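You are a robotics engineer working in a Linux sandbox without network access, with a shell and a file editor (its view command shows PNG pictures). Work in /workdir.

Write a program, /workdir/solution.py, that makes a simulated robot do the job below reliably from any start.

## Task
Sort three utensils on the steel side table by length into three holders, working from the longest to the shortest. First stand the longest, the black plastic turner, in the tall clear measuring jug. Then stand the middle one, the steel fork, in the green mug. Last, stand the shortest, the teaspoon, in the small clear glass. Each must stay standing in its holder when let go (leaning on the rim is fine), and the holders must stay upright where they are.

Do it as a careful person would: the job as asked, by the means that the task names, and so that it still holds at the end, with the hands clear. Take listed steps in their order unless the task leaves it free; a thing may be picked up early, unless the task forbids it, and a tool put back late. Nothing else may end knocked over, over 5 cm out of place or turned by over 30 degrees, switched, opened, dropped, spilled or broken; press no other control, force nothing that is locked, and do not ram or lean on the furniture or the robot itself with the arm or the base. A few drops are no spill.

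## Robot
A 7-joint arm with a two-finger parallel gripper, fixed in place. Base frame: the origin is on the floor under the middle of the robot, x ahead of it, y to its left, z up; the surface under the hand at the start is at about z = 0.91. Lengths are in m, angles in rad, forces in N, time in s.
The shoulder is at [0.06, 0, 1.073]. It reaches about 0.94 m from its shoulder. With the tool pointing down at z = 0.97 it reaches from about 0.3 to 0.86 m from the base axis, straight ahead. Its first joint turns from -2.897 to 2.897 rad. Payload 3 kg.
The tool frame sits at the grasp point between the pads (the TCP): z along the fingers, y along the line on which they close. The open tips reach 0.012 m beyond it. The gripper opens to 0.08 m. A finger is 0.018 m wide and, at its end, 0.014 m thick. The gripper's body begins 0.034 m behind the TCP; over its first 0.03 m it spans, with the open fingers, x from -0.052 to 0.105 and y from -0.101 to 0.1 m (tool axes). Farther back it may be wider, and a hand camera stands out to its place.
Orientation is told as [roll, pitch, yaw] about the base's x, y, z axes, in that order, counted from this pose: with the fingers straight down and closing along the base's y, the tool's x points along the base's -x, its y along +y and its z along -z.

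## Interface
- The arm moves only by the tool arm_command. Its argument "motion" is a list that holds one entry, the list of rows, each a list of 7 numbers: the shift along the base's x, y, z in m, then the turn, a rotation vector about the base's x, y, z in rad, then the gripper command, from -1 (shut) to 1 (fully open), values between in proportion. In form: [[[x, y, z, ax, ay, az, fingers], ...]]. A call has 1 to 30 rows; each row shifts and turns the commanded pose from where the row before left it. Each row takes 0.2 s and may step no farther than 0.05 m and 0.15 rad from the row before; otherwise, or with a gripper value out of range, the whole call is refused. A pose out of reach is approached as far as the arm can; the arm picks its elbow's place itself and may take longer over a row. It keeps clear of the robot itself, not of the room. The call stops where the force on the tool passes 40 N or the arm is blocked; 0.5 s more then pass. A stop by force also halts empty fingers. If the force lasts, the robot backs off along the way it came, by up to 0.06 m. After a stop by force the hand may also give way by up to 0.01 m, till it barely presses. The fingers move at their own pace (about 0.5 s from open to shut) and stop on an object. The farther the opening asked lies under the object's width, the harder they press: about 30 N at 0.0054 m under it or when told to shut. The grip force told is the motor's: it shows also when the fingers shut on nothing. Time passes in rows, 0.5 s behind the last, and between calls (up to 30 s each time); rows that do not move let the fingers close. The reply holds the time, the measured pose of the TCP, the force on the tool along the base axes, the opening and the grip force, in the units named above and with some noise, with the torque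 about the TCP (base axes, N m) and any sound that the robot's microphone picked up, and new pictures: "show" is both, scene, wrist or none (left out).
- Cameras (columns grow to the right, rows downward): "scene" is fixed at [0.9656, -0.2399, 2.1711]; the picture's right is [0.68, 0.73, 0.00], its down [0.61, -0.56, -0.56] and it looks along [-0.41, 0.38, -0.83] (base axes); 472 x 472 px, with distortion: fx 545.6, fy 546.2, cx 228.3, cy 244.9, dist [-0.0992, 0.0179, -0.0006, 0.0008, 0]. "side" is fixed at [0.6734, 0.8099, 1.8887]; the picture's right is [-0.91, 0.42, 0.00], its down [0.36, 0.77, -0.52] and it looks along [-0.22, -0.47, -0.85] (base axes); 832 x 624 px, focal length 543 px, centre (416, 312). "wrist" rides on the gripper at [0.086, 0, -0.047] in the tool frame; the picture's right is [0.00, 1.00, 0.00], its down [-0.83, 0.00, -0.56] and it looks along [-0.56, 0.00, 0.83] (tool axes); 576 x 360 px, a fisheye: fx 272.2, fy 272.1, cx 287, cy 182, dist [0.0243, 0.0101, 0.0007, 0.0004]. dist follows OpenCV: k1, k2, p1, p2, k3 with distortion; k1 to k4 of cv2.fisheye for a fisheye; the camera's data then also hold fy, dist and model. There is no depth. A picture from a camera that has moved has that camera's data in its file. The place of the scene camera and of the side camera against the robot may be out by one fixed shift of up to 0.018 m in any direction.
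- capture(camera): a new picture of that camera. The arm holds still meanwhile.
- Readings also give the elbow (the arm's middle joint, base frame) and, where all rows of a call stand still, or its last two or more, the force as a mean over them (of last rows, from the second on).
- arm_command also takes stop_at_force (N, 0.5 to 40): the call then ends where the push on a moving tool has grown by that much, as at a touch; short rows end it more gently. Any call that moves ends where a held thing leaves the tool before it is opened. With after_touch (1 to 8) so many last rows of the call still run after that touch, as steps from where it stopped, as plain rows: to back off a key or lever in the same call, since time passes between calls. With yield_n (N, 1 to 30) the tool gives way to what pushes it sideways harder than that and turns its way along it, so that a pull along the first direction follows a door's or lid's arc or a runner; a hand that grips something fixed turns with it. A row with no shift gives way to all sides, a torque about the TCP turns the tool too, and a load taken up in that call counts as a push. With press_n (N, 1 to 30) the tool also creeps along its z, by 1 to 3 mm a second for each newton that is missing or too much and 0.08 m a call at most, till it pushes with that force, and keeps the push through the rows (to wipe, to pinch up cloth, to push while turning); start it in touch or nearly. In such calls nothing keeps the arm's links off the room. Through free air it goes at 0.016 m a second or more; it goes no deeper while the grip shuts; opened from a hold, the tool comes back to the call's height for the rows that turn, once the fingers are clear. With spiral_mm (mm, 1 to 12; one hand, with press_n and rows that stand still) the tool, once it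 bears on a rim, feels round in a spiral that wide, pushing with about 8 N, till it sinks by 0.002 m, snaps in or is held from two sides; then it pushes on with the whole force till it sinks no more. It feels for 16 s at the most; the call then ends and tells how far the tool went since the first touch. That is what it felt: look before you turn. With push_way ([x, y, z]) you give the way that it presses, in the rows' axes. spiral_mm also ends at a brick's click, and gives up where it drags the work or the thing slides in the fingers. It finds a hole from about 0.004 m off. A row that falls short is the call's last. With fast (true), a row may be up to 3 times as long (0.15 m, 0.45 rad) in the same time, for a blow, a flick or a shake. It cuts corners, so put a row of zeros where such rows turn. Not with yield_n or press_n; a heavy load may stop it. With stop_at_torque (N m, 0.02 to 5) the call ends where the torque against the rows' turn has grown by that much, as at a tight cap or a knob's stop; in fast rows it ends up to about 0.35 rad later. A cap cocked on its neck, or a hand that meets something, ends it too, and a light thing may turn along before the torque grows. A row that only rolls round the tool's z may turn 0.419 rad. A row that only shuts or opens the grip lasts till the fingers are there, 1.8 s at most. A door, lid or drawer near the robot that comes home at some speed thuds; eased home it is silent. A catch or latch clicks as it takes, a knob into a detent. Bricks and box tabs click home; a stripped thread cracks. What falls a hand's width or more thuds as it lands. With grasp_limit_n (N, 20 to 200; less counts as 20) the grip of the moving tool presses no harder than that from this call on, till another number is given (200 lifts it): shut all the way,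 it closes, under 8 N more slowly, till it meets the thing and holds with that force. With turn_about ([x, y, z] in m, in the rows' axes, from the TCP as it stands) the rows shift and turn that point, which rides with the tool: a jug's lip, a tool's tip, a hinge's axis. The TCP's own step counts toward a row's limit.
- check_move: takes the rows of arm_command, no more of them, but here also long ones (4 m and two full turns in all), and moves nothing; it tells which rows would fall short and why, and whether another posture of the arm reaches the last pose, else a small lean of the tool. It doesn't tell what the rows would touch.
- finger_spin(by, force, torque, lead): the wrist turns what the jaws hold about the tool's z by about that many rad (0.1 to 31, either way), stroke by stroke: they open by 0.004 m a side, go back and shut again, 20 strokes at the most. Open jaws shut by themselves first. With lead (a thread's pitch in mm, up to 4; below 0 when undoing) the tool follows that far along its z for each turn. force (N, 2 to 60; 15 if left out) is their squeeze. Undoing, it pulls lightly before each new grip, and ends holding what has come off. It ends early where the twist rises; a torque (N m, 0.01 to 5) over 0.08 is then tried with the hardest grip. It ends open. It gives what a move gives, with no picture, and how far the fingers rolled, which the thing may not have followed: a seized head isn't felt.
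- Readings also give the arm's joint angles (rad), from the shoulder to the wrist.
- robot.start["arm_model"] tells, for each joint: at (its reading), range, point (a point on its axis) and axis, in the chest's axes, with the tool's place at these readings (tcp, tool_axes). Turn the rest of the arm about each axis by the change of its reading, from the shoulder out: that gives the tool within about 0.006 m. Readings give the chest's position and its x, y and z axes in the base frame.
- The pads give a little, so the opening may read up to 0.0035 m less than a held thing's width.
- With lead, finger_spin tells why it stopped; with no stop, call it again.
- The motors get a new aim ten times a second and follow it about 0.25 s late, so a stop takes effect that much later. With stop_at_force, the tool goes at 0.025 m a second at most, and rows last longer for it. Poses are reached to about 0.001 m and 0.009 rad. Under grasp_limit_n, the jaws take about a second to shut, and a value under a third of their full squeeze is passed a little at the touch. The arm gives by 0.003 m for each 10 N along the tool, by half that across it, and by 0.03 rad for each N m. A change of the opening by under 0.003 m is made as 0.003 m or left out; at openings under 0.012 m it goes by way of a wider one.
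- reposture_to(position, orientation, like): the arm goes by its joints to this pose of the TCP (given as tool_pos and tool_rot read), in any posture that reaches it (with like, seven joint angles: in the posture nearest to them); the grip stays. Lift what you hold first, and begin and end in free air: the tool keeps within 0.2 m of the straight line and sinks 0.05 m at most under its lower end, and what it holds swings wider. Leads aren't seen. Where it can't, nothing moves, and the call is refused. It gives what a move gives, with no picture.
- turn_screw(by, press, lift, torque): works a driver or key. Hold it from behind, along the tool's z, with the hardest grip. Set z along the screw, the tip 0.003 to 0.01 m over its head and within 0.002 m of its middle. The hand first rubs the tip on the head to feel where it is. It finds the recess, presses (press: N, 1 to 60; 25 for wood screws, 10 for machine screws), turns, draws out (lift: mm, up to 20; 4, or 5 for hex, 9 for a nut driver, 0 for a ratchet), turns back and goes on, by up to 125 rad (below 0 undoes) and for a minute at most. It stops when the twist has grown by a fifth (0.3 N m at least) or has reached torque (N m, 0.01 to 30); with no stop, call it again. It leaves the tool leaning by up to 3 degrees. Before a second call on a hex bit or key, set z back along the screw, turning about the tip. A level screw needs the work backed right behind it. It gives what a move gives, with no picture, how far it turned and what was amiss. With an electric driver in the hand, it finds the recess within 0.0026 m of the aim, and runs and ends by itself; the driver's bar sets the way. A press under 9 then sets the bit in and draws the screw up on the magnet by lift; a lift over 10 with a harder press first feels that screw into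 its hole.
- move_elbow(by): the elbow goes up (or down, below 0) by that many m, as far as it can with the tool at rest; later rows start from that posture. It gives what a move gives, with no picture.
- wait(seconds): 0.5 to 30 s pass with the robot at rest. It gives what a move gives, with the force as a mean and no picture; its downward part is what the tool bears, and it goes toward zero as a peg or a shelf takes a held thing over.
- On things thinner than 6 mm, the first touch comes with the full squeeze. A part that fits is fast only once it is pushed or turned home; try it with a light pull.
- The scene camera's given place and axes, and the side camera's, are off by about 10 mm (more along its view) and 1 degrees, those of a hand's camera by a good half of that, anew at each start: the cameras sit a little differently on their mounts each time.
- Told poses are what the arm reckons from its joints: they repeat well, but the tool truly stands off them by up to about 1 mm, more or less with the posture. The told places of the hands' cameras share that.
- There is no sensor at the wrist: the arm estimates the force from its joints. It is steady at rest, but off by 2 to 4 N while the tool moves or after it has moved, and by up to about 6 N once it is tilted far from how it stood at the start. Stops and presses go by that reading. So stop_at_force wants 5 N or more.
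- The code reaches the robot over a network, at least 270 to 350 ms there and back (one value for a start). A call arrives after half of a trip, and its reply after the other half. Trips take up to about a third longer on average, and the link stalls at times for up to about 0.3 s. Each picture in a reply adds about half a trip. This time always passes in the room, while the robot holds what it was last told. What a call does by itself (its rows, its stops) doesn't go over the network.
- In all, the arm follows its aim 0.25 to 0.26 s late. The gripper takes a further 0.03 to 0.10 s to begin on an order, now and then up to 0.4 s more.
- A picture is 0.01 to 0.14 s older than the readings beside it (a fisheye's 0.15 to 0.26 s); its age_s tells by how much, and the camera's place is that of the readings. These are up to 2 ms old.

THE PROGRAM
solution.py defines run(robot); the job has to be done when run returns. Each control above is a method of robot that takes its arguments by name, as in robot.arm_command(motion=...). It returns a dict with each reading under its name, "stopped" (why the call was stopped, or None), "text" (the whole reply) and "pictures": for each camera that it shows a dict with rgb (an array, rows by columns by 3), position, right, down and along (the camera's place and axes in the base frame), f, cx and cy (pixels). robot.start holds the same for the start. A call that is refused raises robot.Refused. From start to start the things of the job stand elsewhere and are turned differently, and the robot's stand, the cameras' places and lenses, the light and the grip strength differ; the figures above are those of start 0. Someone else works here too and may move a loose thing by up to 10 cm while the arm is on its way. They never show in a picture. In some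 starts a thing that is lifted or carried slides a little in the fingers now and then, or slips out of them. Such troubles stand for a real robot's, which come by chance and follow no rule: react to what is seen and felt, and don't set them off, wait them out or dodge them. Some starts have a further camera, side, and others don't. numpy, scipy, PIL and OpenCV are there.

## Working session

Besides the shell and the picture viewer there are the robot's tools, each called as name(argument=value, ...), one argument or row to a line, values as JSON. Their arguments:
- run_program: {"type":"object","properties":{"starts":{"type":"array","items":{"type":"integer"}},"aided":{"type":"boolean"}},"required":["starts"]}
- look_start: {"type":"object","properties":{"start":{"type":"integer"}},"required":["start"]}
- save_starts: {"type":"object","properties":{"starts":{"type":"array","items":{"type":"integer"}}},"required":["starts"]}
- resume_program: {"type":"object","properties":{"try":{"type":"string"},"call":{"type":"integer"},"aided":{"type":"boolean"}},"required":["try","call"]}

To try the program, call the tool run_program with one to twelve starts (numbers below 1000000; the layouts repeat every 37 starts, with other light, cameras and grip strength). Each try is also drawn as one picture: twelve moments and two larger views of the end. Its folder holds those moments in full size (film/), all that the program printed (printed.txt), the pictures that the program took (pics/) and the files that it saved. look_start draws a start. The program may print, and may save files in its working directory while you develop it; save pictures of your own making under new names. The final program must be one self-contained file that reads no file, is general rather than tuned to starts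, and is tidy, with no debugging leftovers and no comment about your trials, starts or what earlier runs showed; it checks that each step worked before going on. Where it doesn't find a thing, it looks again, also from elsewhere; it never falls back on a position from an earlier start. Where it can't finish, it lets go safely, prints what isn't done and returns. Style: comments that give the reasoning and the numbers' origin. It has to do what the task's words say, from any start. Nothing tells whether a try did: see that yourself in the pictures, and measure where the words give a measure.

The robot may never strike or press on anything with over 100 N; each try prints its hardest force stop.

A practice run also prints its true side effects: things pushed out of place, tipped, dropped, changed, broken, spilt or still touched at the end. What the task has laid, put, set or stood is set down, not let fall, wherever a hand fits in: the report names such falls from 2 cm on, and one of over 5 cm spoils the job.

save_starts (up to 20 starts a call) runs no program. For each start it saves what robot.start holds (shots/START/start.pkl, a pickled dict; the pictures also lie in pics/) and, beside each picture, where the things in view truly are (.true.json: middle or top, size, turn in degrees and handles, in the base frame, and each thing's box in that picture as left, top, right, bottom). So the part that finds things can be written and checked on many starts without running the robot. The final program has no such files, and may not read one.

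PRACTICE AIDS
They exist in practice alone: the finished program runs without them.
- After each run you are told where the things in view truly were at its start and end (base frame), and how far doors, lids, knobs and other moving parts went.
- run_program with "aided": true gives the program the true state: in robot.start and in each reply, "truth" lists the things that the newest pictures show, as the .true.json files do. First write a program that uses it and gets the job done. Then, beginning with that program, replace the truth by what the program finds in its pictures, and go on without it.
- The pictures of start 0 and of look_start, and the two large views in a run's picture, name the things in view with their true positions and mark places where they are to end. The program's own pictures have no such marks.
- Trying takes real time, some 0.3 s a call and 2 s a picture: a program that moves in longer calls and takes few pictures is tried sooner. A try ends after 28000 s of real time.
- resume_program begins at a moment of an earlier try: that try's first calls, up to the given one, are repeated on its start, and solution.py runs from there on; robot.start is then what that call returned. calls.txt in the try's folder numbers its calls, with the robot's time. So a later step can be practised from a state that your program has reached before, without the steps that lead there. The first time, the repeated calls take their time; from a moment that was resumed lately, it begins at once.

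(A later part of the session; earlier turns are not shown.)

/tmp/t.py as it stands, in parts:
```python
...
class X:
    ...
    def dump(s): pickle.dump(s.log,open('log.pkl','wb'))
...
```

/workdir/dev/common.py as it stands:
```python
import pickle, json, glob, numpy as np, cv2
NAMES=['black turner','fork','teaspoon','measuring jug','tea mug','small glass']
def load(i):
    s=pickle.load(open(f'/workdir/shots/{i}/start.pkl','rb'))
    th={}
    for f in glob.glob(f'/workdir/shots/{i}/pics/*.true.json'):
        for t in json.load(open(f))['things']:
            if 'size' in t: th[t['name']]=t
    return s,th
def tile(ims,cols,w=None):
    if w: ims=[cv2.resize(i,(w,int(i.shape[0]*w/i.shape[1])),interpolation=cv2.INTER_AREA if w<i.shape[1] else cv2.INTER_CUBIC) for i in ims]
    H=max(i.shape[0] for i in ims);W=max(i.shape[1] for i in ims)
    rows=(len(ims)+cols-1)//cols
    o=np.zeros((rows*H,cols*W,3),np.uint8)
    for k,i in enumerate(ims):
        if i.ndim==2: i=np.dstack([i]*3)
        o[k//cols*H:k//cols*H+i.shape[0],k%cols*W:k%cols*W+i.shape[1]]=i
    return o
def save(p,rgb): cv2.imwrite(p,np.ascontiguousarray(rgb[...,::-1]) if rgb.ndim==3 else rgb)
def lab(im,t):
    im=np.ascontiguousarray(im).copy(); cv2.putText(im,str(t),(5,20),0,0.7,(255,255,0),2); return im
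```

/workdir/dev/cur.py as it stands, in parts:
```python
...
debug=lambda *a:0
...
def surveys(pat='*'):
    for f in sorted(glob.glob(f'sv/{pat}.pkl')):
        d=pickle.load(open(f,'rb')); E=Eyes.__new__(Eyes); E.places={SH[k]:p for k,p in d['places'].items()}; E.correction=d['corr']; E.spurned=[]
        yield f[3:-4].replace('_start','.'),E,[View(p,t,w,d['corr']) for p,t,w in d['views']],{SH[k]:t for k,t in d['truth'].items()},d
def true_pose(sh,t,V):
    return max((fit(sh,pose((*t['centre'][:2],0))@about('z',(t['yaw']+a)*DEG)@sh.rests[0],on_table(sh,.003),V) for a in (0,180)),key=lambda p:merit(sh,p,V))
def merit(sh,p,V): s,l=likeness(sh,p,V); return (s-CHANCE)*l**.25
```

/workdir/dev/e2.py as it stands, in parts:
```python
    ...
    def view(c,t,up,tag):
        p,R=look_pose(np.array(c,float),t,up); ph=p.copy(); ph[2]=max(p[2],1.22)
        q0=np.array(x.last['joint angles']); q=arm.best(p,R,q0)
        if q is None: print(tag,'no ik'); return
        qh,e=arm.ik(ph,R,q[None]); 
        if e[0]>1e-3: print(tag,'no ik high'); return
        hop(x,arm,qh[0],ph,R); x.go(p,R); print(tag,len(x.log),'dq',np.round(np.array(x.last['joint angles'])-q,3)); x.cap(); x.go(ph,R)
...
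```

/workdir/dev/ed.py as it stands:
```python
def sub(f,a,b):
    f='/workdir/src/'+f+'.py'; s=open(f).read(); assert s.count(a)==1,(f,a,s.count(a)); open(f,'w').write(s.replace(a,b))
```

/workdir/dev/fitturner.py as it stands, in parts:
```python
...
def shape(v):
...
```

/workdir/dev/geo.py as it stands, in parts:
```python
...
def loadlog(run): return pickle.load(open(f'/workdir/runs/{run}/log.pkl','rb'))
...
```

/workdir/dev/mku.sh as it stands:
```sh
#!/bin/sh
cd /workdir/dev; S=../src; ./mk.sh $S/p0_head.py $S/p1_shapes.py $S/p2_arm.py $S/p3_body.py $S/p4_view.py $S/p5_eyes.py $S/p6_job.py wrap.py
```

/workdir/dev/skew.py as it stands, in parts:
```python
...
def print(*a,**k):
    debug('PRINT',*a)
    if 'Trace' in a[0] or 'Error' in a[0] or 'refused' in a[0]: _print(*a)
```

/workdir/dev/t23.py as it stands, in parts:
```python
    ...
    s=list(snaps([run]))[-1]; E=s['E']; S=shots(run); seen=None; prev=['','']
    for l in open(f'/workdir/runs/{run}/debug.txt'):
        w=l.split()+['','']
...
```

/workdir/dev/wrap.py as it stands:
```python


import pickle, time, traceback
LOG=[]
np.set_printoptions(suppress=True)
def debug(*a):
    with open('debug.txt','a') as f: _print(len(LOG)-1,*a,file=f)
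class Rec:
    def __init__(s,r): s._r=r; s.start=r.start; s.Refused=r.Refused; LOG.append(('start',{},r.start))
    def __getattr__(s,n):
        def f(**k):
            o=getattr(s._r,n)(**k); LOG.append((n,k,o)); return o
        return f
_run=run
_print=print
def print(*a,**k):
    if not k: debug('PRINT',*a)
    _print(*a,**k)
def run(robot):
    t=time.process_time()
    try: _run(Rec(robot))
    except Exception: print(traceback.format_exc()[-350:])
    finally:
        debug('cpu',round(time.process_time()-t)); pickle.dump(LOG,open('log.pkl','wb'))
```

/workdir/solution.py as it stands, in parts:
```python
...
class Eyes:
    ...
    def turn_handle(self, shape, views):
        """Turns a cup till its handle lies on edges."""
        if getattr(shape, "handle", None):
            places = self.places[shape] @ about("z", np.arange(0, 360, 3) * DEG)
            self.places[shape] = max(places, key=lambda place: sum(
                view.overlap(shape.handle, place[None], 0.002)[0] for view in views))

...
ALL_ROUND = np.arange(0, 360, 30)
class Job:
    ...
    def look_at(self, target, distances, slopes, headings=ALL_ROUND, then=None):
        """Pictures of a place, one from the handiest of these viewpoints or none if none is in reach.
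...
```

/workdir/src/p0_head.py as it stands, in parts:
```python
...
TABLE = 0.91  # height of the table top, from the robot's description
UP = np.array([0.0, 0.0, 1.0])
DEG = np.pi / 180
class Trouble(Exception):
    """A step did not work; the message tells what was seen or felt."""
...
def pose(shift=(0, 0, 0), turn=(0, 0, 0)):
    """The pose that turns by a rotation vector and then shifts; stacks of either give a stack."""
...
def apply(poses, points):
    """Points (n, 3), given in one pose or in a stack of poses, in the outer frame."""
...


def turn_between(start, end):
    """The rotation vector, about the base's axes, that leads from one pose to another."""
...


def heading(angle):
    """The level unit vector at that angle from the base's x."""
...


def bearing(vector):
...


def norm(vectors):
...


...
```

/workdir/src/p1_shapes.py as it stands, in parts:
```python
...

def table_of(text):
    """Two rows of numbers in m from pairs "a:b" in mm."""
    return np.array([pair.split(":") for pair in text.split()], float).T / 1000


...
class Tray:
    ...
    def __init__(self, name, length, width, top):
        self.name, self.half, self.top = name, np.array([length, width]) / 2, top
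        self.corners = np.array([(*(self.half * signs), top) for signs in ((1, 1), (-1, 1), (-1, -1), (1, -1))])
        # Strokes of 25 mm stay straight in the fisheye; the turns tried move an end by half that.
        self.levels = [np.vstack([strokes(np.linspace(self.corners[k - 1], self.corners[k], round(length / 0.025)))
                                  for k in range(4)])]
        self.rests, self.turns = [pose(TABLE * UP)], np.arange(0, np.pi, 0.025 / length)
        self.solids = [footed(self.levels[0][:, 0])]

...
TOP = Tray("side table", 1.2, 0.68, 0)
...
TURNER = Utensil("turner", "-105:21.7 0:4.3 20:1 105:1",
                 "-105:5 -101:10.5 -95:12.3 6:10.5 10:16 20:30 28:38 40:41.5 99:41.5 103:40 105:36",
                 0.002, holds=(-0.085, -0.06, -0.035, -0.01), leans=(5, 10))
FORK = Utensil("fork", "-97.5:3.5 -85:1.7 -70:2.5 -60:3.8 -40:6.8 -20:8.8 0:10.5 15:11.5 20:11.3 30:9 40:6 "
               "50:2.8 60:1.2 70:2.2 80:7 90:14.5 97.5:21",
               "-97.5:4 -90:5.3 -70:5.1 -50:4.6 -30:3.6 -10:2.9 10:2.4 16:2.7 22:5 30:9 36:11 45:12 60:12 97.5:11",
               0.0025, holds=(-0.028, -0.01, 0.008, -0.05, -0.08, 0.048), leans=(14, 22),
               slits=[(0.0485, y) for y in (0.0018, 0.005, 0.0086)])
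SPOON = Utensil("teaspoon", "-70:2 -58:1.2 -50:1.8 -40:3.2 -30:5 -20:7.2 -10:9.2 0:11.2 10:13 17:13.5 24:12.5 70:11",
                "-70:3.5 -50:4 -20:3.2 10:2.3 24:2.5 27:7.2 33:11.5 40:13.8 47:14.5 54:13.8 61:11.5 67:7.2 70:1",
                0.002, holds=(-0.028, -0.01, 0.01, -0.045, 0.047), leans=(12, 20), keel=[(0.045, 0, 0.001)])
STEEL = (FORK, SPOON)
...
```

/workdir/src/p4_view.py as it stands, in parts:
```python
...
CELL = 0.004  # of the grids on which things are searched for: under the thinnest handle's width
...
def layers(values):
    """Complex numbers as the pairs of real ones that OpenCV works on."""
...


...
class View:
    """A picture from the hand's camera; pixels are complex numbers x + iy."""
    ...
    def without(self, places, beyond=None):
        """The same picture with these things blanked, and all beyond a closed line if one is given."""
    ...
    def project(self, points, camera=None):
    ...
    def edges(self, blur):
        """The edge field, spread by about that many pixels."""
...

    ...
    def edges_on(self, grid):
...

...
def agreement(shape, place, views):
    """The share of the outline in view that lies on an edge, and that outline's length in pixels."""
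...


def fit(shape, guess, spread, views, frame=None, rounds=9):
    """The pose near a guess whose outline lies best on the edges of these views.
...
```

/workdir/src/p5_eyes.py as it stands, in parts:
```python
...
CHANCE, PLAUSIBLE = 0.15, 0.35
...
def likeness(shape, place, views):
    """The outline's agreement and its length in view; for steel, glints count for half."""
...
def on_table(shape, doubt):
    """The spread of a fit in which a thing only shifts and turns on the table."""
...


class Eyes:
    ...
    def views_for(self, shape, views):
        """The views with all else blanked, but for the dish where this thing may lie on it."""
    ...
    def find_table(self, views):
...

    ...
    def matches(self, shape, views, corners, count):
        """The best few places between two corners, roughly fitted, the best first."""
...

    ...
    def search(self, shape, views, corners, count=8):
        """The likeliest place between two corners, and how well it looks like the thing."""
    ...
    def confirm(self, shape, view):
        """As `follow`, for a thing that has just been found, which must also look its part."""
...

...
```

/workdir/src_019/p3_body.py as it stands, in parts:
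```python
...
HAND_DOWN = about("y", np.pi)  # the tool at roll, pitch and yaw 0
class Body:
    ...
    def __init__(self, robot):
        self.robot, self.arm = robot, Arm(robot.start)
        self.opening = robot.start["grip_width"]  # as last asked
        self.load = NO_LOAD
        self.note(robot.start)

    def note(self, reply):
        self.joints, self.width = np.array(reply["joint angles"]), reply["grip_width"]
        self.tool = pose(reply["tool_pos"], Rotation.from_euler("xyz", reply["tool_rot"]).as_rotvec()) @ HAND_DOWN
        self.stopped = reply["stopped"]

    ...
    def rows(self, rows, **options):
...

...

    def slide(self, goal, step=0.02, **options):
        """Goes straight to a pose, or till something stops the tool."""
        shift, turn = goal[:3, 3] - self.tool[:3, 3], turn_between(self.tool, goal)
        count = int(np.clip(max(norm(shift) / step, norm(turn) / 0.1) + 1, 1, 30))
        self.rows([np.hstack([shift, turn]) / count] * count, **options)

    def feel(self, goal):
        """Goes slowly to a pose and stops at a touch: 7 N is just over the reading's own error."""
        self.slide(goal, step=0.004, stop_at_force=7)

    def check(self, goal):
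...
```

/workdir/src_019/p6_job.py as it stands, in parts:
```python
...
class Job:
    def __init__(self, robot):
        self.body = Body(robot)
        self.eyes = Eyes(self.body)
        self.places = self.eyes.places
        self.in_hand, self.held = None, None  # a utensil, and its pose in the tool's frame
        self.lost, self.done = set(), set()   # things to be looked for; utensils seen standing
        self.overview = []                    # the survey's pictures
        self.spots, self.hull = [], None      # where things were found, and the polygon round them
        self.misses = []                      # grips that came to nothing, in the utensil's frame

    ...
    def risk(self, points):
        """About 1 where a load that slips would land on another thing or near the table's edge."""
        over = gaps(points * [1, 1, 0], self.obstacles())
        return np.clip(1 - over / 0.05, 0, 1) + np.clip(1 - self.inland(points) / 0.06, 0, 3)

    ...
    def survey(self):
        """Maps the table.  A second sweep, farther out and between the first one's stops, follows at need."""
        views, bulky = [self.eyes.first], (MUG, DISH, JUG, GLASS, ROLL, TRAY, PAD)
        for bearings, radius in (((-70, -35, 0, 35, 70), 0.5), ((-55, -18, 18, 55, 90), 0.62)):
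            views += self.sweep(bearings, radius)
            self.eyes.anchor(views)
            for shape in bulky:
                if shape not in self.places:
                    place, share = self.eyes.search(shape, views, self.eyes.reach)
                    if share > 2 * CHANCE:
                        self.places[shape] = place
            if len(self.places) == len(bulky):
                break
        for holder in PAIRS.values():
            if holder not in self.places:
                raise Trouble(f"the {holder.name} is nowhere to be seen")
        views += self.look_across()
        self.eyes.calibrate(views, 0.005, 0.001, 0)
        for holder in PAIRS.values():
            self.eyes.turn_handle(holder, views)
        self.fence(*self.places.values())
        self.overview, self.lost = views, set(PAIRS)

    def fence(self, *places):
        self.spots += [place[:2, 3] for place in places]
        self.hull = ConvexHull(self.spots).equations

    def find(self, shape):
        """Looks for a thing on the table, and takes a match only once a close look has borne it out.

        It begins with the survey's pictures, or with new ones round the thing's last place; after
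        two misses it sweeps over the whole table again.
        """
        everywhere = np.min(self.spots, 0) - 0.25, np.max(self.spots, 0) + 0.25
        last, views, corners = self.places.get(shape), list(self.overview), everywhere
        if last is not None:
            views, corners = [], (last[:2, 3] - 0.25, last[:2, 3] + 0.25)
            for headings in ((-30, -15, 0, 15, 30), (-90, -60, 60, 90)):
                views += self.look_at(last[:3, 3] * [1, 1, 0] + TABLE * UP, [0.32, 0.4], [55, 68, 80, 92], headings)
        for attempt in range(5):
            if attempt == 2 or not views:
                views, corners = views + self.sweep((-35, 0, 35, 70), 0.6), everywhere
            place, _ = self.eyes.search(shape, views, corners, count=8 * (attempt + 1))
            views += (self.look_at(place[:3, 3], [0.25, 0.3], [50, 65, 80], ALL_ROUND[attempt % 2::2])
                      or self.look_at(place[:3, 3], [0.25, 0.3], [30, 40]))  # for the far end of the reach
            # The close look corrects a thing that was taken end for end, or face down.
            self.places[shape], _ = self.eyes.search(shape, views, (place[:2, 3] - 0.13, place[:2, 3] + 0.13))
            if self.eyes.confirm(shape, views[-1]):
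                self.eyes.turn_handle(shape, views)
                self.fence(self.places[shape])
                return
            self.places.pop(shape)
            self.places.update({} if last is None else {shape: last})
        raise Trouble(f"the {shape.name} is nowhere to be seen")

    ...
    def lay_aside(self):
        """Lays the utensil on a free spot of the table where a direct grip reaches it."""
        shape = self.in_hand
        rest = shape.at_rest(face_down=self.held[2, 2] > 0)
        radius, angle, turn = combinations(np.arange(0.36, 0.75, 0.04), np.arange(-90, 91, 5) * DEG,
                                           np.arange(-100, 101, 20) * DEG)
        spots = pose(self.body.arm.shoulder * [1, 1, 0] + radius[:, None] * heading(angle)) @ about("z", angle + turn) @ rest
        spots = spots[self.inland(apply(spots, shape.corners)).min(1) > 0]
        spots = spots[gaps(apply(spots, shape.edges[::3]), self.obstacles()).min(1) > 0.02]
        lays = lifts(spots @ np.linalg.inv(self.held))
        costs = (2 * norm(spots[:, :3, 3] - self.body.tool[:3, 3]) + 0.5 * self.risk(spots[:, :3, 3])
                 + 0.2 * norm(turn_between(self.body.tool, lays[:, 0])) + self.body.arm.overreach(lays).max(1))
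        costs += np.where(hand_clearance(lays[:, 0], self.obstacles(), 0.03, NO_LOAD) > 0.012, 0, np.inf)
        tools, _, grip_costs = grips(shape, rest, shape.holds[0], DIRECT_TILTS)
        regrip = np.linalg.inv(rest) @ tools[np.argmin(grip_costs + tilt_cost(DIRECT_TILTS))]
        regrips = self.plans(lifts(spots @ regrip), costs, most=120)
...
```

```bash
cd /workdir/dev; export OMP_NUM_THREADS=1; cp ../src_019/p1_shapes.py ../src/; python - <<'E'
from ed import sub
sub('p4_view','''def candidates(shape, views, low, high, count, slack=0):
    """The best few spots for a thing between two corners, from a search over all cells and turns."""
    x, y = np.meshgrid(*(start + CELL * np.arange(fft.next_fast_len(round((end - start) / CELL)))
                         for start, end in zip(low, high)))
    grid = np.dstack([x, y, np.zeros_like(x)])
''','''def grid_between(low, high):
    x, y = np.meshgrid(*(start + CELL * np.arange(fft.next_fast_len(round((end - start) / CELL)))
                         for start, end in zip(low, high)))
    return np.dstack([x, y, np.zeros_like(x)])


class Top:
    """The table's top: the rectangle round some things on it whose sides lie best on straight edges."""

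    def __init__(self, things, views, corners):
        grid = grid_between(*corners) + TABLE * UP
        field, seen = np.sum([view.edges_on(grid) for view in views], 0)
        field /= seen + 1
        points, field = grid[abs(field) > 0.1], field[abs(field) > 0.1]
        lines = []
        # Every edge votes for the lines through it; a quarter degree is about a cell in a metre.
        for angle in np.arange(0, 360, 0.25) * DEG:
            start = (things @ heading(angle)).max()
            beyond = points @ heading(angle) - start
            votes = np.bincount(np.int32(beyond[beyond > 0] / CELL), (field[beyond > 0] * np.exp(-2j * angle)).real, 1)
            lines.append((votes.max(), angle, start + CELL * (votes.argmax() + 0.5)))
        votes, angles, distances = np.reshape(lines, (4, -1, 3)).T
        best = votes.sum(1).argmax()
        self.normals, self.distances = heading(angles[best]), distances[best]
        # The border runs 5 mm inside, which is about what the sides are good to.
        sides = self.normals * (self.distances[:, None] - 0.005)
        corners = sides + np.roll(sides, 1, 0) + TABLE * UP
        self.border = np.vstack([np.linspace(corners[k - 1], corners[k], 40) for k in range(4)])
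        self.corners = corners[:, :2].min(0), corners[:, :2].max(0)

    def inland(self, points):
        """How far points lie inside the nearest edge."""
        return (self.distances - points @ self.normals.T).min(-1)


def candidates(shape, views, corners, count, slack=0):
    """The best few spots for a thing between two corners, from a search over all cells and turns."""
    grid = grid_between(*corners)
''')
sub('p4_view','def without(self, places, beyond=None):','def without(self, places, border=None):')
sub('p4_view','''        if beyond is not None:
            ring = [np.int32(np.round(layers(self.project(beyond))))]''','''        if border is not None:
            ring = [np.int32(np.round(layers(self.project(border))))]''')
sub('p4_view','and all beyond a closed line if one is given','and all beyond a border if one is given')
sub('p5_eyes','''        # The table's bright edge looks much like a steel handle, so it is blanked with 4 mm to spare.
        inside = np.clip(TOP.levels[0][:, 0, :2], 0.004 - TOP.half, TOP.half - 0.004)
        beyond = apply(self.table, np.pad(inside, ((0, 0), (0, 1)))) if shape in STEEL else None
        return [view.without(others, beyond) for view in views]
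''','''        # The table's bright edge and the clutter beyond it look much like steel.
        return [view.without(others, self.top.border if shape in STEEL else None) for view in views]
''')
sub('p5_eyes','''    def find_table(self, views):
        views = self.views_for(TOP, views)
        spot = candidates(TOP, views, *self.reach, 1, slack=CELL)[0]
        self.table = fit(TOP, spot @ TOP.rests[0], (0.005, 0.005, 0, 0, 0, 0.01), views)
        debug('table', np.round(self.table[:2, 3], 3), np.round(agreement(TOP, self.table, views), 2))
        if agreement(TOP, self.table, views)[0] < 2 * CHANCE:
            raise Trouble(f"the {TOP.name} is nowhere to be seen")
''','''    def find_top(self, views):
        things = np.array([place[:3, 3] for place in self.places.values()])
        self.top = Top(things, [view.without(self.places) for view in views], self.reach)
        debug('top', np.round(bearing(self.top.normals[0]) / DEG, 2), np.round(self.top.distances, 3))
''')
sub('p5_eyes','''        self.table = None  # the pose of its top
''','''        self.top = None
''')
sub('p5_eyes','candidates(shape, views, *self.reach, 1, slack=0.009)','candidates(shape, views, self.reach, 1, slack=0.009)')
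sub('p5_eyes','candidates(shape, views, *corners, count)','candidates(shape, views, corners, count)')
E
cat > t42.py <<'E'
from cur import *
out={}
for k,(name,E,V,T,d) in enumerate(surveys()):
    if k%2!=int(sys.argv[1]): continue
    s=np.array([0.06,0]); E.reach=s-(0.3,1),s+1.05
    t=time.time(); E.find_top(V); D=E.top.distances; out[name]=E.top.__dict__
    print(name,np.round([bearing(E.top.normals[0])/DEG,D[0]+D[2],D[1]+D[3],*D[2:]],3),round(time.time()-t,1),flush=True)
pickle.dump(out,open(f'tab{sys.argv[1]}.pkl','wb'))
E
(timeout 500 python t42.py 0 > o0.txt 2>&1 &  timeout 500 python t42.py 1 > o1.txt 2>&1; wait); paste o0.txt o1.txt
```

```text
012.11 [45.     0.674  1.143 -0.22   0.643] 1.9	012.13 [45.     0.681  1.149 -0.273  0.596] 1.3
012.15 [ 0.     0.681  1.149 -0.321  0.649] 1.6	012.16 [45.     0.682  1.152 -0.222  0.598] 1.3
012.2 [45.     0.679  1.064 -0.323  0.644] 1.3	012.4 [44.75   0.681  1.069 -0.323  0.597] 1.4
012.5 [45.     0.677  1.148 -0.22   0.697] 1.5	012.9 [45.     0.681  1.151 -0.321  0.598] 2.1
013.17 [45.     0.682  1.153 -0.222  0.7  ] 1.4	013.19 [45.     0.678  1.148 -0.276  0.646] 1.4
013.21 [45.     0.674  1.156 -0.272  0.601] 1.3	013.22 [45.     0.681  1.146 -0.318  0.644] 1.4
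013.23 [45.     0.677  1.151 -0.221  0.699] 1.6	013.24 [45.     0.685  1.152 -0.321  0.602] 1.4
014.0 [45.     0.683  1.152 -0.272  0.649] 1.5	016.25 [45.     0.686  1.15  -0.272  0.646] 1.4
016.26 [45.     0.678  1.148 -0.271  0.649] 1.3	016.27 [45.     0.679  1.155 -0.27   0.596] 1.4
016.28 [45.     0.68   1.067 -0.323  0.647] 1.4	016.29 [45.     0.676  1.145 -0.273  0.694] 1.5
016.30 [45.     0.684  1.143 -0.321  0.646] 1.9	016.31 [45.     0.681  1.151 -0.321  0.647] 1.9
016.32 [45.     0.677  1.151 -0.272  0.698] 1.6	016.33 [45.     0.68   1.145 -0.22   0.652] 1.9
016.34 [45.     0.676  1.149 -0.272  0.695] 1.4	016.36 [45.     0.679  1.149 -0.271  0.592] 1.3
018.104 [45.     0.677  1.148 -0.322  0.649] 1.2	018.37 [45.     0.673  1.148 -0.272  0.646] 1.4
018.38 [45.     0.679  1.143 -0.273  0.695] 1.8	018.40 [45.     0.684  1.148 -0.273  0.649] 1.9
018.43 [45.25   0.681  1.147 -0.27   0.65 ] 1.5	018.45 [45.     0.676  1.15  -0.276  0.595] 1.3
018.47 [45.     0.681  1.15  -0.222  0.6  ] 1.6	018.49 [45.     0.674  1.144 -0.222  0.644] 1.3
018.51 [45.     0.685  1.15  -0.222  0.694] 1.5	018.55 [45.     0.678  1.148 -0.276  0.646] 1.5
018.57 [45.     0.683  1.154 -0.273  0.702] 1.6	018.67 [45.     0.683  1.15  -0.323  0.651] 1.4
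019.41 [45.     0.675  1.067 -0.322  0.595] 1.4	019.42 [45.     0.682  1.148 -0.222  0.691] 1.6
019.53 [45.     0.683  1.149 -0.221  0.599] 1.7	019.92 [45.     0.679  1.066 -0.272  0.649] 1.6
```

```bash
cd /workdir/dev; export OMP_NUM_THREADS=1; python - <<'E'
import re
f='/workdir/src/p4_view.py'; s=open(f).read()
a=s.index('class Top:'); b=s.index('def candidates(')
s=s[:a]+'''class Top:
    """The table's top: the rectangle round a point on it whose sides lie best on straight edges."""

    size = np.array([0.68, 1.15])  # measured in the pictures

    def __init__(self, inside, views, corners):
        grid = grid_between(*corners) + TABLE * UP
        field, seen = np.sum([view.edges_on(grid) for view in views], 0)
        clear = abs(field) > 0.1 * (abs(seen) + 1)
        points, edges = grid[clear] - inside, field[clear] / (seen[clear] + 1)

        def strip(angle, width):
            """Every edge votes for the strips that it may bound; gives the best one's votes and middle."""
            along = points @ heading(angle)
            near = np.abs(along) < width
            votes = np.bincount(np.int32(along[near] % width / CELL), (edges[near] * np.exp(-2j * angle)).real, 1)
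            return votes.max(), CELL * (votes.argmax() + 0.5) - width / 2

        angles = np.arange(0, 180, 0.25) * DEG  # a quarter degree is about a cell in a metre
        votes, middles = np.array([(strip(angle, self.size[0]), strip(angle + np.pi / 2, self.size[1])) for angle in angles]).T
        best = votes.sum(0).argmax()
        self.place = pose(inside, angles[best] * UP) @ pose((*middles[:, best], 0))
        # The border runs 6 mm inside, which is about what the sides are good to.
        ends = apply(self.place, np.array([(*(self.size / 2 - 0.006) * signs, 0) for signs in ROUND_THE_CORNERS]))
        self.border = np.vstack([np.linspace(ends[k - 1], ends[k], 40) for k in range(4)])
        self.corners = ends[:, :2].min(0), ends[:, :2].max(0)

    def inland(self, points):
        """How far points lie inside the nearest edge."""
        return (self.size / 2 - np.abs(apply(np.linalg.inv(self.place), points)[..., :2])).min(-1)


'''+s[b:]
open(f,'w').write(s)
from ed import sub
sub('p1_shapes','for signs in ((1, 1), (-1, 1), (-1, -1), (1, -1))])','for signs in ROUND_THE_CORNERS])')
sub('p1_shapes','''def table_of(text):''','''ROUND_THE_CORNERS = ((1, 1), (-1, 1), (-1, -1), (1, -1))


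def table_of(text):''')
sub('p5_eyes','''        things = np.array([place[:3, 3] for place in self.places.values()])
        self.top = Top(things, [view.without(self.places) for view in views], self.reach)
        debug('top', np.round(bearing(self.top.normals[0]) / DEG, 2), np.round(self.top.distances, 3))
''','''        middle = np.mean([place[:3, 3] for place in self.places.values()], 0)
        self.top = Top(middle, [view.without(self.places) for view in views], self.reach)
        debug('top', np.round(bearing(self.top.place[:3, 0]) / DEG, 2), np.round(self.top.place[:3, 3], 3))
''')
sub('p6_job','''        self.spots, self.hull = [], None      # where things were found, and the polygon round them
''','')
sub('p6_job','''    def inland(self, points):
        """How far points lie inside the polygon of the things found, where the table is sure to be."""
        return -(points[..., :2] @ self.hull[:, :2].T + self.hull[:, 2]).max(-1)

''','')
sub('p6_job','np.clip(1 - self.inland(points) / 0.06, 0, 3)','np.clip((0.14 - self.eyes.top.inland(points)) / 0.06, 0, 3)')
sub('p6_job','''        self.fence(*self.places.values())
''','''        self.eyes.find_top(views)
''')
sub('p6_job','''    def fence(self, *places):
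        self.spots += [place[:2, 3] for place in places]
        self.hull = ConvexHull(self.spots).equations

''','')
sub('p6_job','''        everywhere = np.min(self.spots, 0) - 0.25, np.max(self.spots, 0) + 0.25
''','''        everywhere = self.eyes.top.corners
''')
sub('p6_job','''                self.fence(self.places[shape])
''','')
sub('p6_job','spots[self.inland(apply(spots, shape.corners)).min(1) > 0]','spots[self.eyes.top.inland(apply(spots, shape.corners)).min(1) > 0.08]')
sub('p3_body','''    def slide(self, goal, step=0.02, **options):
        """Goes straight to a pose, or till something stops the tool."""
        shift, turn = goal[:3, 3] - self.tool[:3, 3], turn_between(self.tool, goal)
        count = int(np.clip(max(norm(shift) / step, norm(turn) / 0.1) + 1, 1, 30))
        self.rows([np.hstack([shift, turn]) / count] * count, **options)

    def feel(self, goal):
        """Goes slowly to a pose and stops at a touch: 7 N is just over the reading's own error."""
        self.slide(goal, step=0.004, stop_at_force=7)
''','''    def slide(self, goal, step=0.02, ease=1, **options):
        """Goes straight to a pose, or till something stops the tool; with `ease` 2 it slows down evenly."""
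        shift, turn = goal[:3, 3] - self.tool[:3, 3], turn_between(self.tool, goal)
        count = int(np.clip(ease * max(norm(shift) / step, norm(turn) / 0.1) + 1, 1, 30))
        self.rows(np.outer(-np.diff(np.linspace(1, 0, count + 1) ** ease), np.hstack([shift, turn])), **options)

    def feel(self, goal):
        """Goes to a pose, slowest where a touch is due, and stops at 7 N: just over the reading's own error."""
        self.slide(goal, step=0.005, ease=2, stop_at_force=7)
''')
E
cat > t42.py <<'E'
from cur import *
out={}
for k,(name,E,V,T,d) in enumerate(surveys()):
    if k%2!=int(sys.argv[1]): continue
    s=np.array([0.06,0]); E.reach=s-(0.3,1),s+1.05
    t=time.time(); E.find_top(V); P=E.top.place; out[name]=E.top.__dict__
    print(name,np.round([bearing(P[:3,0])/DEG,*(P[:3,3]@P[:3,:2])],3),round(time.time()-t,1),np.round([E.top.inland(np.array([t['centre']]))[0] for t in T.values()],2).min(),flush=True)
pickle.dump(out,open(f'tab{sys.argv[1]}.pkl','wb'))
E
(timeout 500 python t42.py 0 > o0.txt 2>&1 &  timeout 500 python t42.py 1 > o1.txt 2>&1; wait); paste o0.txt o1.txt
```

```text
012.11 [45.     0.562 -0.072] 4.8 0.07	012.13 [45.     0.609 -0.023] 4.3 0.12
012.15 [ 0.     0.66  -0.074] 4.3 0.11	012.16 [45.25   0.56  -0.025] 3.5 0.12
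012.2 [44.75   0.662 -0.066] 3.4 0.09	012.4 [45.     0.661 -0.026] 3.6 0.11
012.5 [45.     0.56  -0.122] 4.1 0.06	012.9 [45.     0.663 -0.02 ] 4.8 0.11
013.17 [45.25   0.562 -0.127] 3.7 0.11	013.19 [45.     0.613 -0.071] 3.5 0.1
013.21 [45.     0.609 -0.022] 3.7 0.06	013.22 [45.     0.661 -0.074] 3.5 0.11
013.23 [45.25   0.56  -0.122] 4.4 0.12	013.24 [45.5    0.66  -0.027] 4.3 0.12
014.0 [45.     0.611 -0.077] 4.3 0.05	016.25 [45.     0.613 -0.075] 4.0 0.11
016.26 [45.     0.61  -0.072] 3.5 0.12	016.27 [45.     0.613 -0.02 ] 4.0 0.06
016.28 [45.     0.661 -0.076] 4.2 0.11	016.29 [45.     0.61  -0.119] 4.3 0.11
016.30 [44.75   0.662 -0.071] 5.2 0.07	016.31 [45.     0.66  -0.074] 4.4 0.12
016.32 [45.     0.613 -0.125] 4.9 0.11	016.33 [45.     0.559 -0.071] 4.6 0.1
016.34 [45.     0.613 -0.119] 3.9 0.09	016.36 [45.     0.612 -0.022] 3.4 0.09
018.104 [44.75   0.663 -0.069] 3.5 0.07	018.37 [45.     0.611 -0.074] 3.9 0.05
018.38 [44.75   0.611 -0.119] 4.9 0.09	018.40 [44.75   0.613 -0.07 ] 5.8 0.1
018.43 [45.     0.612 -0.074] 3.9 0.1	018.45 [45.     0.613 -0.026] 4.1 0.07
018.47 [45.     0.562 -0.023] 4.0 0.07	018.49 [45.     0.56  -0.071] 3.3 0.06
018.51 [45.25   0.563 -0.123] 4.1 0.07	018.55 [45.     0.613 -0.077] 4.4 0.07
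018.57 [45.25   0.613 -0.126] 3.8 0.1	018.67 [45.     0.664 -0.077] 3.6 0.07
019.41 [45.     0.66  -0.026] 3.6 0.11	019.42 [45.     0.562 -0.125] 4.0 0.06
019.53 [45.     0.559 -0.023] 3.9 0.12	019.92 [44.75   0.613 -0.07 ] 3.9 0.06
```

```bash
cd /workdir/dev; export OMP_NUM_THREADS=1; cat > t43.py <<'E'
from cur import *
TB={**pickle.load(open('tab0.pkl','rb')),**pickle.load(open('tab1.pkl','rb'))}
for k,(name,E,V,T,d) in enumerate(surveys()):
    if k%2!=int(sys.argv[1]): continue
    E.top=Top.__new__(Top); E.top.__dict__.update(TB[name]); s=name
    E.places[TURNER]=E.search(TURNER,V,E.top.corners,4)[0]
    for sh in STEEL:
        W=E.views_for(sh,V); M=E.matches(sh,W,E.top.corners,8); c=np.array(T[sh]['centre'][:2])
        tr=[(i,p) for i,p in enumerate(M) if norm(p[:2,3]-c)<.02]; fa=[p for p in M if norm(p[:2,3]-c)>.075]
        s+=' | %s #%s %.2f %.2f'%(sh.name[0],tr[0][0] if tr else '-',merit(sh,tr[0][1],W) if tr else 0,merit(sh,fa[0],W) if fa else 0)
        if tr: E.places[sh]=tr[0][1]
    print(s,flush=True)
E
(timeout 560 python t43.py 0 > o0.txt 2>&1 &  timeout 560 python t43.py 1 > o1.txt 2>&1; wait); paste o0.txt o1.txt
```

```text
012.11 | f #0 1.44 0.30 | t #1 0.35 0.15	012.13 | f #0 2.26 0.51 | t #0 1.42 0.52
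012.15 | f #0 2.40 0.98 | t #0 2.51 0.29	012.16 | f #0 1.74 1.05 | t #0 2.49 0.37
012.2 | f #0 2.84 0.78 | t #0 1.78 -0.15	012.4 | f #0 2.59 1.06 | t #0 2.45 0.37
012.5 | f #0 1.98 0.64 | t #0 0.68 0.26	012.9 | f #0 1.52 0.56 | t #0 1.27 0.05
013.17 | f #0 2.04 0.49 | t #0 1.51 0.13	013.19 | f #0 2.57 0.87 | t #0 2.34 0.20
013.21 | f #0 2.48 0.78 | t #0 2.17 -0.05	013.22 | f #0 2.48 0.81 | t #0 1.45 -0.11
013.23 | f #0 1.64 1.17 | t #0 2.49 0.03	013.24 | f #0 1.58 0.82 | t #0 2.04 0.26
014.0 | f #0 1.34 0.97 | t #0 0.88 0.20	016.25 | f #0 1.85 0.22 | t #0 0.83 -0.04
016.26 | f #0 1.32 0.98 | t #0 2.12 0.19	016.27 | f #1 0.99 0.48 | t #0 0.88 0.32
016.28 | f #0 1.93 0.89 | t #0 2.40 0.18	016.29 | f #0 2.03 0.67 | t #0 1.94 0.16
016.30 | f #0 1.28 0.81 | t #0 1.29 1.18	016.31 | f #0 1.81 1.03 | t #0 2.59 0.15
016.32 | f #0 1.35 0.55 | t #0 1.83 0.12	016.33 | f #0 2.04 1.11 | t #0 2.51 -0.15
016.34 | f #0 1.48 0.99 | t #0 2.24 0.05	016.36 | f #0 1.70 0.65 | t #0 1.76 -0.03
018.104 | f #0 1.25 0.69 | t #0 1.17 0.72	018.37 | f #0 1.22 0.82 | t #0 0.80 0.07
018.38 | f #0 1.23 0.57 | t #0 0.95 0.55	018.40 | f #0 1.18 0.37 | t #0 1.34 0.28
018.43 | f #0 1.25 0.67 | t #0 1.47 0.12	018.45 | f #0 1.23 0.85 | t #0 2.51 0.01
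018.47 | f #0 1.23 0.47 | t #0 1.05 0.15	018.49 | f #0 1.59 0.43 | t #0 1.49 0.21
018.51 | f #0 2.05 0.58 | t #0 2.04 -0.15	018.55 | f #0 2.55 0.65 | t #0 1.32 0.41
018.57 | f #0 0.98 0.93 | t #0 2.55 0.09	018.67 | f #0 1.35 0.80 | t #0 1.32 0.23
019.41 | f #0 2.84 1.14 | t #0 2.66 0.39	019.42 | f #0 2.11 0.75 | t #0 0.57 0.09
019.53 | f #0 1.50 1.20 | t #0 2.36 0.57	019.92 | f #0 2.59 0.35 | t #0 1.31 0.25
```

```bash
cd /workdir/dev; export OMP_NUM_THREADS=1; cat > t44.py <<'E'
from cur import *
import re
TB={**pickle.load(open('tab0.pkl','rb')),**pickle.load(open('tab1.pkl','rb'))}
def tool_at(L,i):
    while L[i][2].get('tool_pos') is None: i-=1
    o=L[i][2]; return pose(o['tool_pos'],Rotation.from_euler('xyz',o['tool_rot']).as_rotvec())@HAND_DOWN,o['grip_width']
for k,(name,E,V,T,d) in enumerate(surveys('01[689]*')):
    if k%2!=int(sys.argv[1]): continue
    run=name.replace('.','_start'); L=loadlog(run)
    E.top=Top.__new__(Top); E.top.__dict__.update(TB[name]); s=name
    lines=[l for l in open(f'/workdir/runs/{run}/debug.txt')]
    for sh in STEEL:
        c=np.array(T[sh]['centre'][:2]); idx=None
        for l,l2 in zip(lines,lines[1:]):
            m=re.match(r'(\d+) search %s \[(.*?)\]'%sh.name,l)
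            if m and ' follow ' in l2 and norm(np.array(m[2].split(),float)[:2]-c)<.03: idx=int(m[1]); break
        if idx is None: s+=' | none'; continue
        v=View(L[idx][2]['pictures']['wrist'],*tool_at(L,idx),d['corr']); s+=' |'
        for as_ in (sh,STEEL[1-STEEL.index(sh)]):
            E.places[as_],_=E.search(as_,V+[v],(c-.13,c+.13)); m=E.merit(as_,E.places[as_],E.views_for(as_,V+[v]))
            ok=E.confirm(as_,v); W=E.views_for(as_,[v]); E.spurned=[]
            s+=' %s%s m%.2f a%.2f l%.2f'%(as_.name[0],'+' if ok else '-',m,agreement(as_,E.places[as_],W)[0],likeness(as_,E.places[as_],W)[0]); del E.places[as_]
    print(s,flush=True)
E
(timeout 560 python t44.py 0 > o0.txt 2>&1 &  timeout 560 python t44.py 1 > o1.txt 2>&1; wait); cat o0.txt o1.txt
```

```text
016.25 | f+ m1.98 a0.40 l0.45 t- m1.01 a0.31 l0.29 | t+ m1.04 a0.38 l0.44 f- m0.36 a0.21 l0.22
016.27 | f+ m1.37 a0.45 l0.40 t+ m1.35 a0.46 l0.43 | t+ m1.24 a0.59 l0.43 f+ m1.08 a0.57 l0.41
016.29 | f+ m2.64 a0.43 l0.58 t+ m1.79 a0.51 l0.54 | t+ m2.19 a0.50 l0.57 f- m0.75 a0.20 l0.21
016.31 | f+ m1.99 a0.37 l0.43 t- m1.70 a0.39 l0.39 | t+ m2.79 a0.51 l0.61 f- m1.06 a0.25 l0.29
016.33 | f+ m2.56 a0.41 l0.59 t+ m1.69 a0.42 l0.50 | t+ m2.54 a0.40 l0.59 f- m1.19 a0.26 l0.21
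016.36 | f+ m2.10 a0.40 l0.51 t- m1.62 a0.40 l0.34 | t+ m2.03 a0.41 l0.57 f- m0.70 a0.22 l0.26
018.37 | f+ m1.67 a0.40 l0.46 t+ m1.23 a0.49 l0.43 | t+ m1.13 a0.57 l0.43 f+ m1.08 a0.53 l0.38
018.40 | f+ m1.62 a0.37 l0.48 t+ m1.76 a0.39 l0.47 | t+ m1.99 a0.51 l0.63 f- m1.07 a0.22 l0.31
018.45 | f+ m1.78 a0.46 l0.51 t+ m1.48 a0.45 l0.42 | t+ m2.48 a0.47 l0.50 f- m0.98 a0.31 l0.34
018.49 | f+ m2.38 a0.53 l0.63 t+ m1.53 a0.49 l0.51 | t+ m2.25 a0.48 l0.64 f- m1.07 a0.28 l0.33
018.55 | f+ m2.87 a0.51 l0.62 t+ m2.01 a0.49 l0.50 | none
018.67 | f+ m2.31 a0.59 l0.63 t+ m1.07 a0.45 l0.41 | t+ m1.70 a0.54 l0.54 f- m0.54 a0.26 l0.27
019.42 | f+ m2.63 a0.42 l0.58 t- m1.92 a0.31 l0.45 | t- m0.82 a0.26 l0.31 f- m0.43 a0.24 l0.26
019.92 | f+ m2.77 a0.38 l0.58 t+ m1.62 a0.37 l0.41 | t+ m1.54 a0.45 l0.51 f+ m0.81 a0.44 l0.38
016.26 | f+ m1.50 a0.42 l0.39 t- m1.74 a0.40 l0.47 | t+ m2.20 a0.57 l0.56 f- m0.90 a0.26 l0.23
016.28 | f+ m2.65 a0.57 l0.62 t+ m1.71 a0.46 l0.47 | t+ m2.57 a0.50 l0.60 f- m1.02 a0.24 l0.30
016.30 | f+ m1.78 a0.51 l0.57 t- m1.05 a0.22 l0.29 | t+ m1.65 a0.52 l0.49 f- m0.87 a0.22 l0.28
016.32 | f+ m1.31 a0.30 l0.37 t+ m1.73 a0.51 l0.48 | t+ m2.18 a0.57 l0.60 f- m0.81 a0.28 l0.28
016.34 | f+ m1.61 a0.49 l0.46 t+ m1.15 a0.38 l0.36 | t+ m2.54 a0.43 l0.59 f- m0.95 a0.23 l0.30
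018.104 | f+ m2.17 a0.58 l0.61 t+ m1.24 a0.42 l0.43 | t+ m1.49 a0.52 l0.48 f- m0.72 a0.22 l0.25
018.38 | f+ m2.10 a0.45 l0.55 t+ m1.37 a0.45 l0.48 | t+ m1.73 a0.47 l0.62 f- m0.88 a0.26 l0.37
018.43 | f+ m1.85 a0.43 l0.43 t- m1.62 a0.37 l0.31 | t+ m1.89 a0.48 l0.61 f- m1.04 a0.13 l0.29
018.47 | f+ m2.04 a0.58 l0.57 t+ m1.23 a0.46 l0.43 | t+ m1.44 a0.30 l0.50 f- m0.68 a0.23 l0.31
018.51 | f+ m2.84 a0.55 l0.68 t+ m1.47 a0.49 l0.53 | t+ m2.31 a0.46 l0.64 f- m1.00 a0.26 l0.32
018.57 | f+ m1.39 a0.37 l0.43 t+ m1.23 a0.42 l0.39 | t+ m2.59 a0.41 l0.51 f- m1.01 a0.21 l0.26
019.41 | f+ m3.10 a0.38 l0.54 t+ m2.93 a0.54 l0.68 | t+ m2.85 a0.48 l0.63 f+ m2.65 a0.46 l0.50
019.53 | f+ m1.79 a0.46 l0.59 t+ m1.00 a0.44 l0.35 | t+ m2.53 a0.40 l0.58 f- m1.09 a0.15 l0.25
```

```bash
cd /workdir/dev; export OMP_NUM_THREADS=1; cat > t45.py <<'E'
from cur import *
import re
TB={**pickle.load(open('tab0.pkl','rb')),**pickle.load(open('tab1.pkl','rb'))}
def tool_at(L,i):
    while L[i][2].get('tool_pos') is None: i-=1
    o=L[i][2]; return pose(o['tool_pos'],Rotation.from_euler('xyz',o['tool_rot']).as_rotvec())@HAND_DOWN,o['grip_width']
for k,(name,E,V,T,d) in enumerate(surveys('01[689]*')):
    if k%2!=int(sys.argv[1]): continue
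    run=name.replace('.','_start'); L=loadlog(run)
    E.top=Top.__new__(Top); E.top.__dict__.update(TB[name]); s=name
    E.places[TURNER]=E.search(TURNER,V,E.top.corners,4)[0]
    ghost=copy.copy(SPOON); ghost2=copy.copy(FORK)
    E.places[ghost]=true_pose(SPOON,T[SPOON],V); E.places[ghost2]=true_pose(FORK,T[FORK],V)
    idx=[i for i,(n,k,o) in enumerate(L) if n=='capture'][8:11]
    for i in idx:
        v=View(L[i][2]['pictures']['wrist'],*tool_at(L,i),d['corr']); a=v.camera[:3,2]; c=(v.camera[:3,3]+a*(TABLE-v.camera[2,3])/a[2])[:2]
        if E.top.inland(np.array([[*c,TABLE]]))[0]<-.05: continue
        sh=SPOON
        E.places[sh],_=E.search(sh,V+[v],(c-.15,c+.15)); m=E.merit(sh,E.places[sh],E.views_for(sh,V+[v])); W=E.views_for(sh,[v])
        p=fit(sh,E.places[sh],on_table(sh,.005),W); ok=E.confirm(sh,v); E.spurned=[]
        s+=' |%s m%.2f a%.2f l%.2f n%d'%('+' if ok else '-',m,agreement(sh,p,W)[0],*likeness(sh,p,W)); del E.places[sh]
    print(s,flush=True)
E
(timeout 560 python t45.py 0 > o0.txt 2>&1 &  timeout 560 python t45.py 1 > o1.txt 2>&1; wait); cat o0.txt o1.txt
```

```text
016.25 |- m0.01 a0.31 l0.16 n139 |- m0.26 a0.18 l0.26 n188 |- m-0.32 a0.25 l0.27 n196
016.27 |- m0.53 a0.23 l0.14 n133 |- m0.37 a0.14 l0.23 n219 |- m0.25 a0.12 l0.22 n185
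016.29 |- m-0.00 a0.00 l-0.00 n0 |- m0.27 a0.19 l0.20 n275 |- m0.47 a0.11 l0.12 n308
016.31 |- m0.22 a0.14 l0.19 n121 |- m-0.00 a0.00 l-0.00 n0 |- m0.34 a0.12 l0.04 n128
016.33 |- m-0.00 a0.00 l-0.00 n0 |- m-0.00 a0.00 l-0.00 n0 |- m-0.06 a0.17 l0.10 n129
016.36 |- m-0.10 a0.30 l0.18 n150 |- m0.04 a0.16 l0.17 n239 |- m0.04 a0.19 l0.21 n133
018.37 |- m0.27 a0.38 l0.24 n188 |- m0.04 a0.18 l0.11 n39 |- m0.23 a0.15 l0.04 n123
018.40 |- m0.10 a0.15 l0.14 n86 |- m-0.00 a0.00 l-0.00 n0 |- m-0.52 a0.26 l0.19 n227
018.45 |- m0.04 a0.32 l0.16 n134 |- m0.57 a0.14 l0.23 n136 |- m0.22 a0.34 l0.25 n127
018.49 |- m0.14 a0.35 l0.21 n136 |- m0.26 a0.11 l0.09 n270 |- m0.34 a0.16 l0.10 n307
018.55 |- m0.23 a0.23 l0.24 n149 |- m0.34 a0.10 l0.04 n226
018.67 |- m0.28 a0.40 l0.24 n183 |- m0.22 a0.14 l0.25 n258 |- m0.39 a0.14 l0.26 n263
019.42 |- m-0.00 a0.00 l0.00 n0 |- m0.18 a0.13 l0.14 n256 |- m-0.11 a0.16 l0.21 n295
019.92 |- m0.36 a0.34 l0.19 n165 |- m0.11 a0.14 l0.12 n199 |- m0.03 a0.11 l0.16 n184
016.26 |- m-0.07 a0.36 l0.20 n160 |- m0.39 a0.14 l0.20 n254 |- m0.39 a0.15 l0.11 n236
016.28 |- m0.08 a0.27 l0.36 n264 |- m0.20 a0.13 l0.21 n249 |- m0.40 a0.12 l0.12 n198
016.30 |- m-0.52 a0.26 l0.17 n170 |- m-0.00 a0.00 l-0.00 n0 |- m-0.16 a0.11 l0.13 n218
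016.32 |- m-0.00 a0.00 l-0.00 n0 |- m0.33 a0.16 l0.28 n198 |- m0.25 a0.11 l0.11 n216
016.34 |- m0.41 a0.31 l0.22 n182 |- m0.28 a0.20 l0.23 n243 |- m0.32 a0.14 l0.24 n268
018.104 |- m0.35 a0.45 l0.23 n170 |- m0.39 a0.15 l0.26 n306 |- m0.38 a0.17 l0.25 n247
018.38 |- m0.07 a0.26 l0.17 n134 |- m0.63 a0.21 l0.18 n258 |- m0.67 a0.28 l0.39 n269
018.43 |- m-0.00 a0.00 l-0.00 n0 |- m0.22 a0.15 l0.17 n262 |- m-0.13 a0.10 l0.12 n169
018.47 |- m-0.01 a0.32 l0.19 n187 |- m0.19 a0.17 l0.24 n169 |- m-0.00 a0.00 l-0.00 n0
018.51 |- m0.11 a0.37 l0.22 n140 |- m0.03 a0.08 l0.12 n165 |- m0.47 a0.11 l0.08 n242
018.57 |- m0.34 a0.34 l0.27 n191 |- m0.20 a0.11 l0.14 n260 |- m-0.02 a0.14 l0.19 n209
019.41 |- m0.17 a0.29 l0.25 n141 |- m-0.17 a0.23 l0.16 n213 |- m0.18 a0.12 l0.17 n164
019.53 |- m-0.00 a0.00 l-0.02 n0 |- m0.15 a0.25 l0.23 n130 |- m0.05 a0.10 l0.07 n265
```

```bash
cd /workdir/dev; export OMP_NUM_THREADS=1; python - <<'E'
from ed import sub
sub('p6_job','''            views += (self.look_at(place[:3, 3], [0.25, 0.3], [50, 65, 80], ALL_ROUND[attempt % 2::2])
''','''            # Steel that is as grey as the table shows better from nearer by.
            distances = [0.17, 0.21] if attempt and shape in STEEL else [0.25, 0.3]
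            views += (self.look_at(place[:3, 3], distances, [50, 65, 80], ALL_ROUND[attempt % 2::2])
''')
sub('p6_job','''            self.places[shape], _ = self.eyes.search(shape, views, (place[:2, 3] - 0.13, place[:2, 3] + 0.13))
            if self.eyes.confirm(shape, views[-1]):
                self.eyes.turn_handle(shape, views)
                return
''','''            self.places[shape], _ = self.eyes.search(shape, views, around(place))
            if self.eyes.confirm(shape, views[-1]):
                self.eyes.turn_handle(shape, views)
                if last is None and shape in STEEL:
                    self.overview.append(views[-1])
                    self.eyes.tell_apart(self.overview)
                return
''')
sub('p6_job','''            views, corners = [], (last[:2, 3] - 0.25, last[:2, 3] + 0.25)
''','''            views, corners = [], around(last, 0.25)
''')
sub('p5_eyes','''class Eyes:''','''def around(place, distance=0.13):
    """The corners of a square to search in; by default it holds any utensil that covers its middle."""
    return place[:2, 3] - distance, place[:2, 3] + distance


class Eyes:''')
sub('p5_eyes','''    def gone(self, holder, view):''','''    def tell_apart(self, views):
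        """Fork and teaspoon each fit a part of the other, so they are also tried the other way round."""
        def merits():
            return sum(self.merit(shape, self.places[shape], self.views_for(shape, views)) for shape in STEEL)

        if all(shape in self.places for shape in STEEL):
            before, found = merits(), {shape: self.places.pop(shape) for shape in STEEL}
            for shape, other in zip(STEEL, STEEL[::-1]):
                self.places[shape], _ = self.search(shape, views, around(found[other]))
            debug('apart', round(before, 2), round(merits(), 2))
            if merits() < 1.05 * before:
                self.places.update(found)

    def gone(self, holder, view):''')
E
./mku.sh; python -c "import ast;ast.parse(open('/workdir/solution.py').read())"
```

```text
(no output)
```

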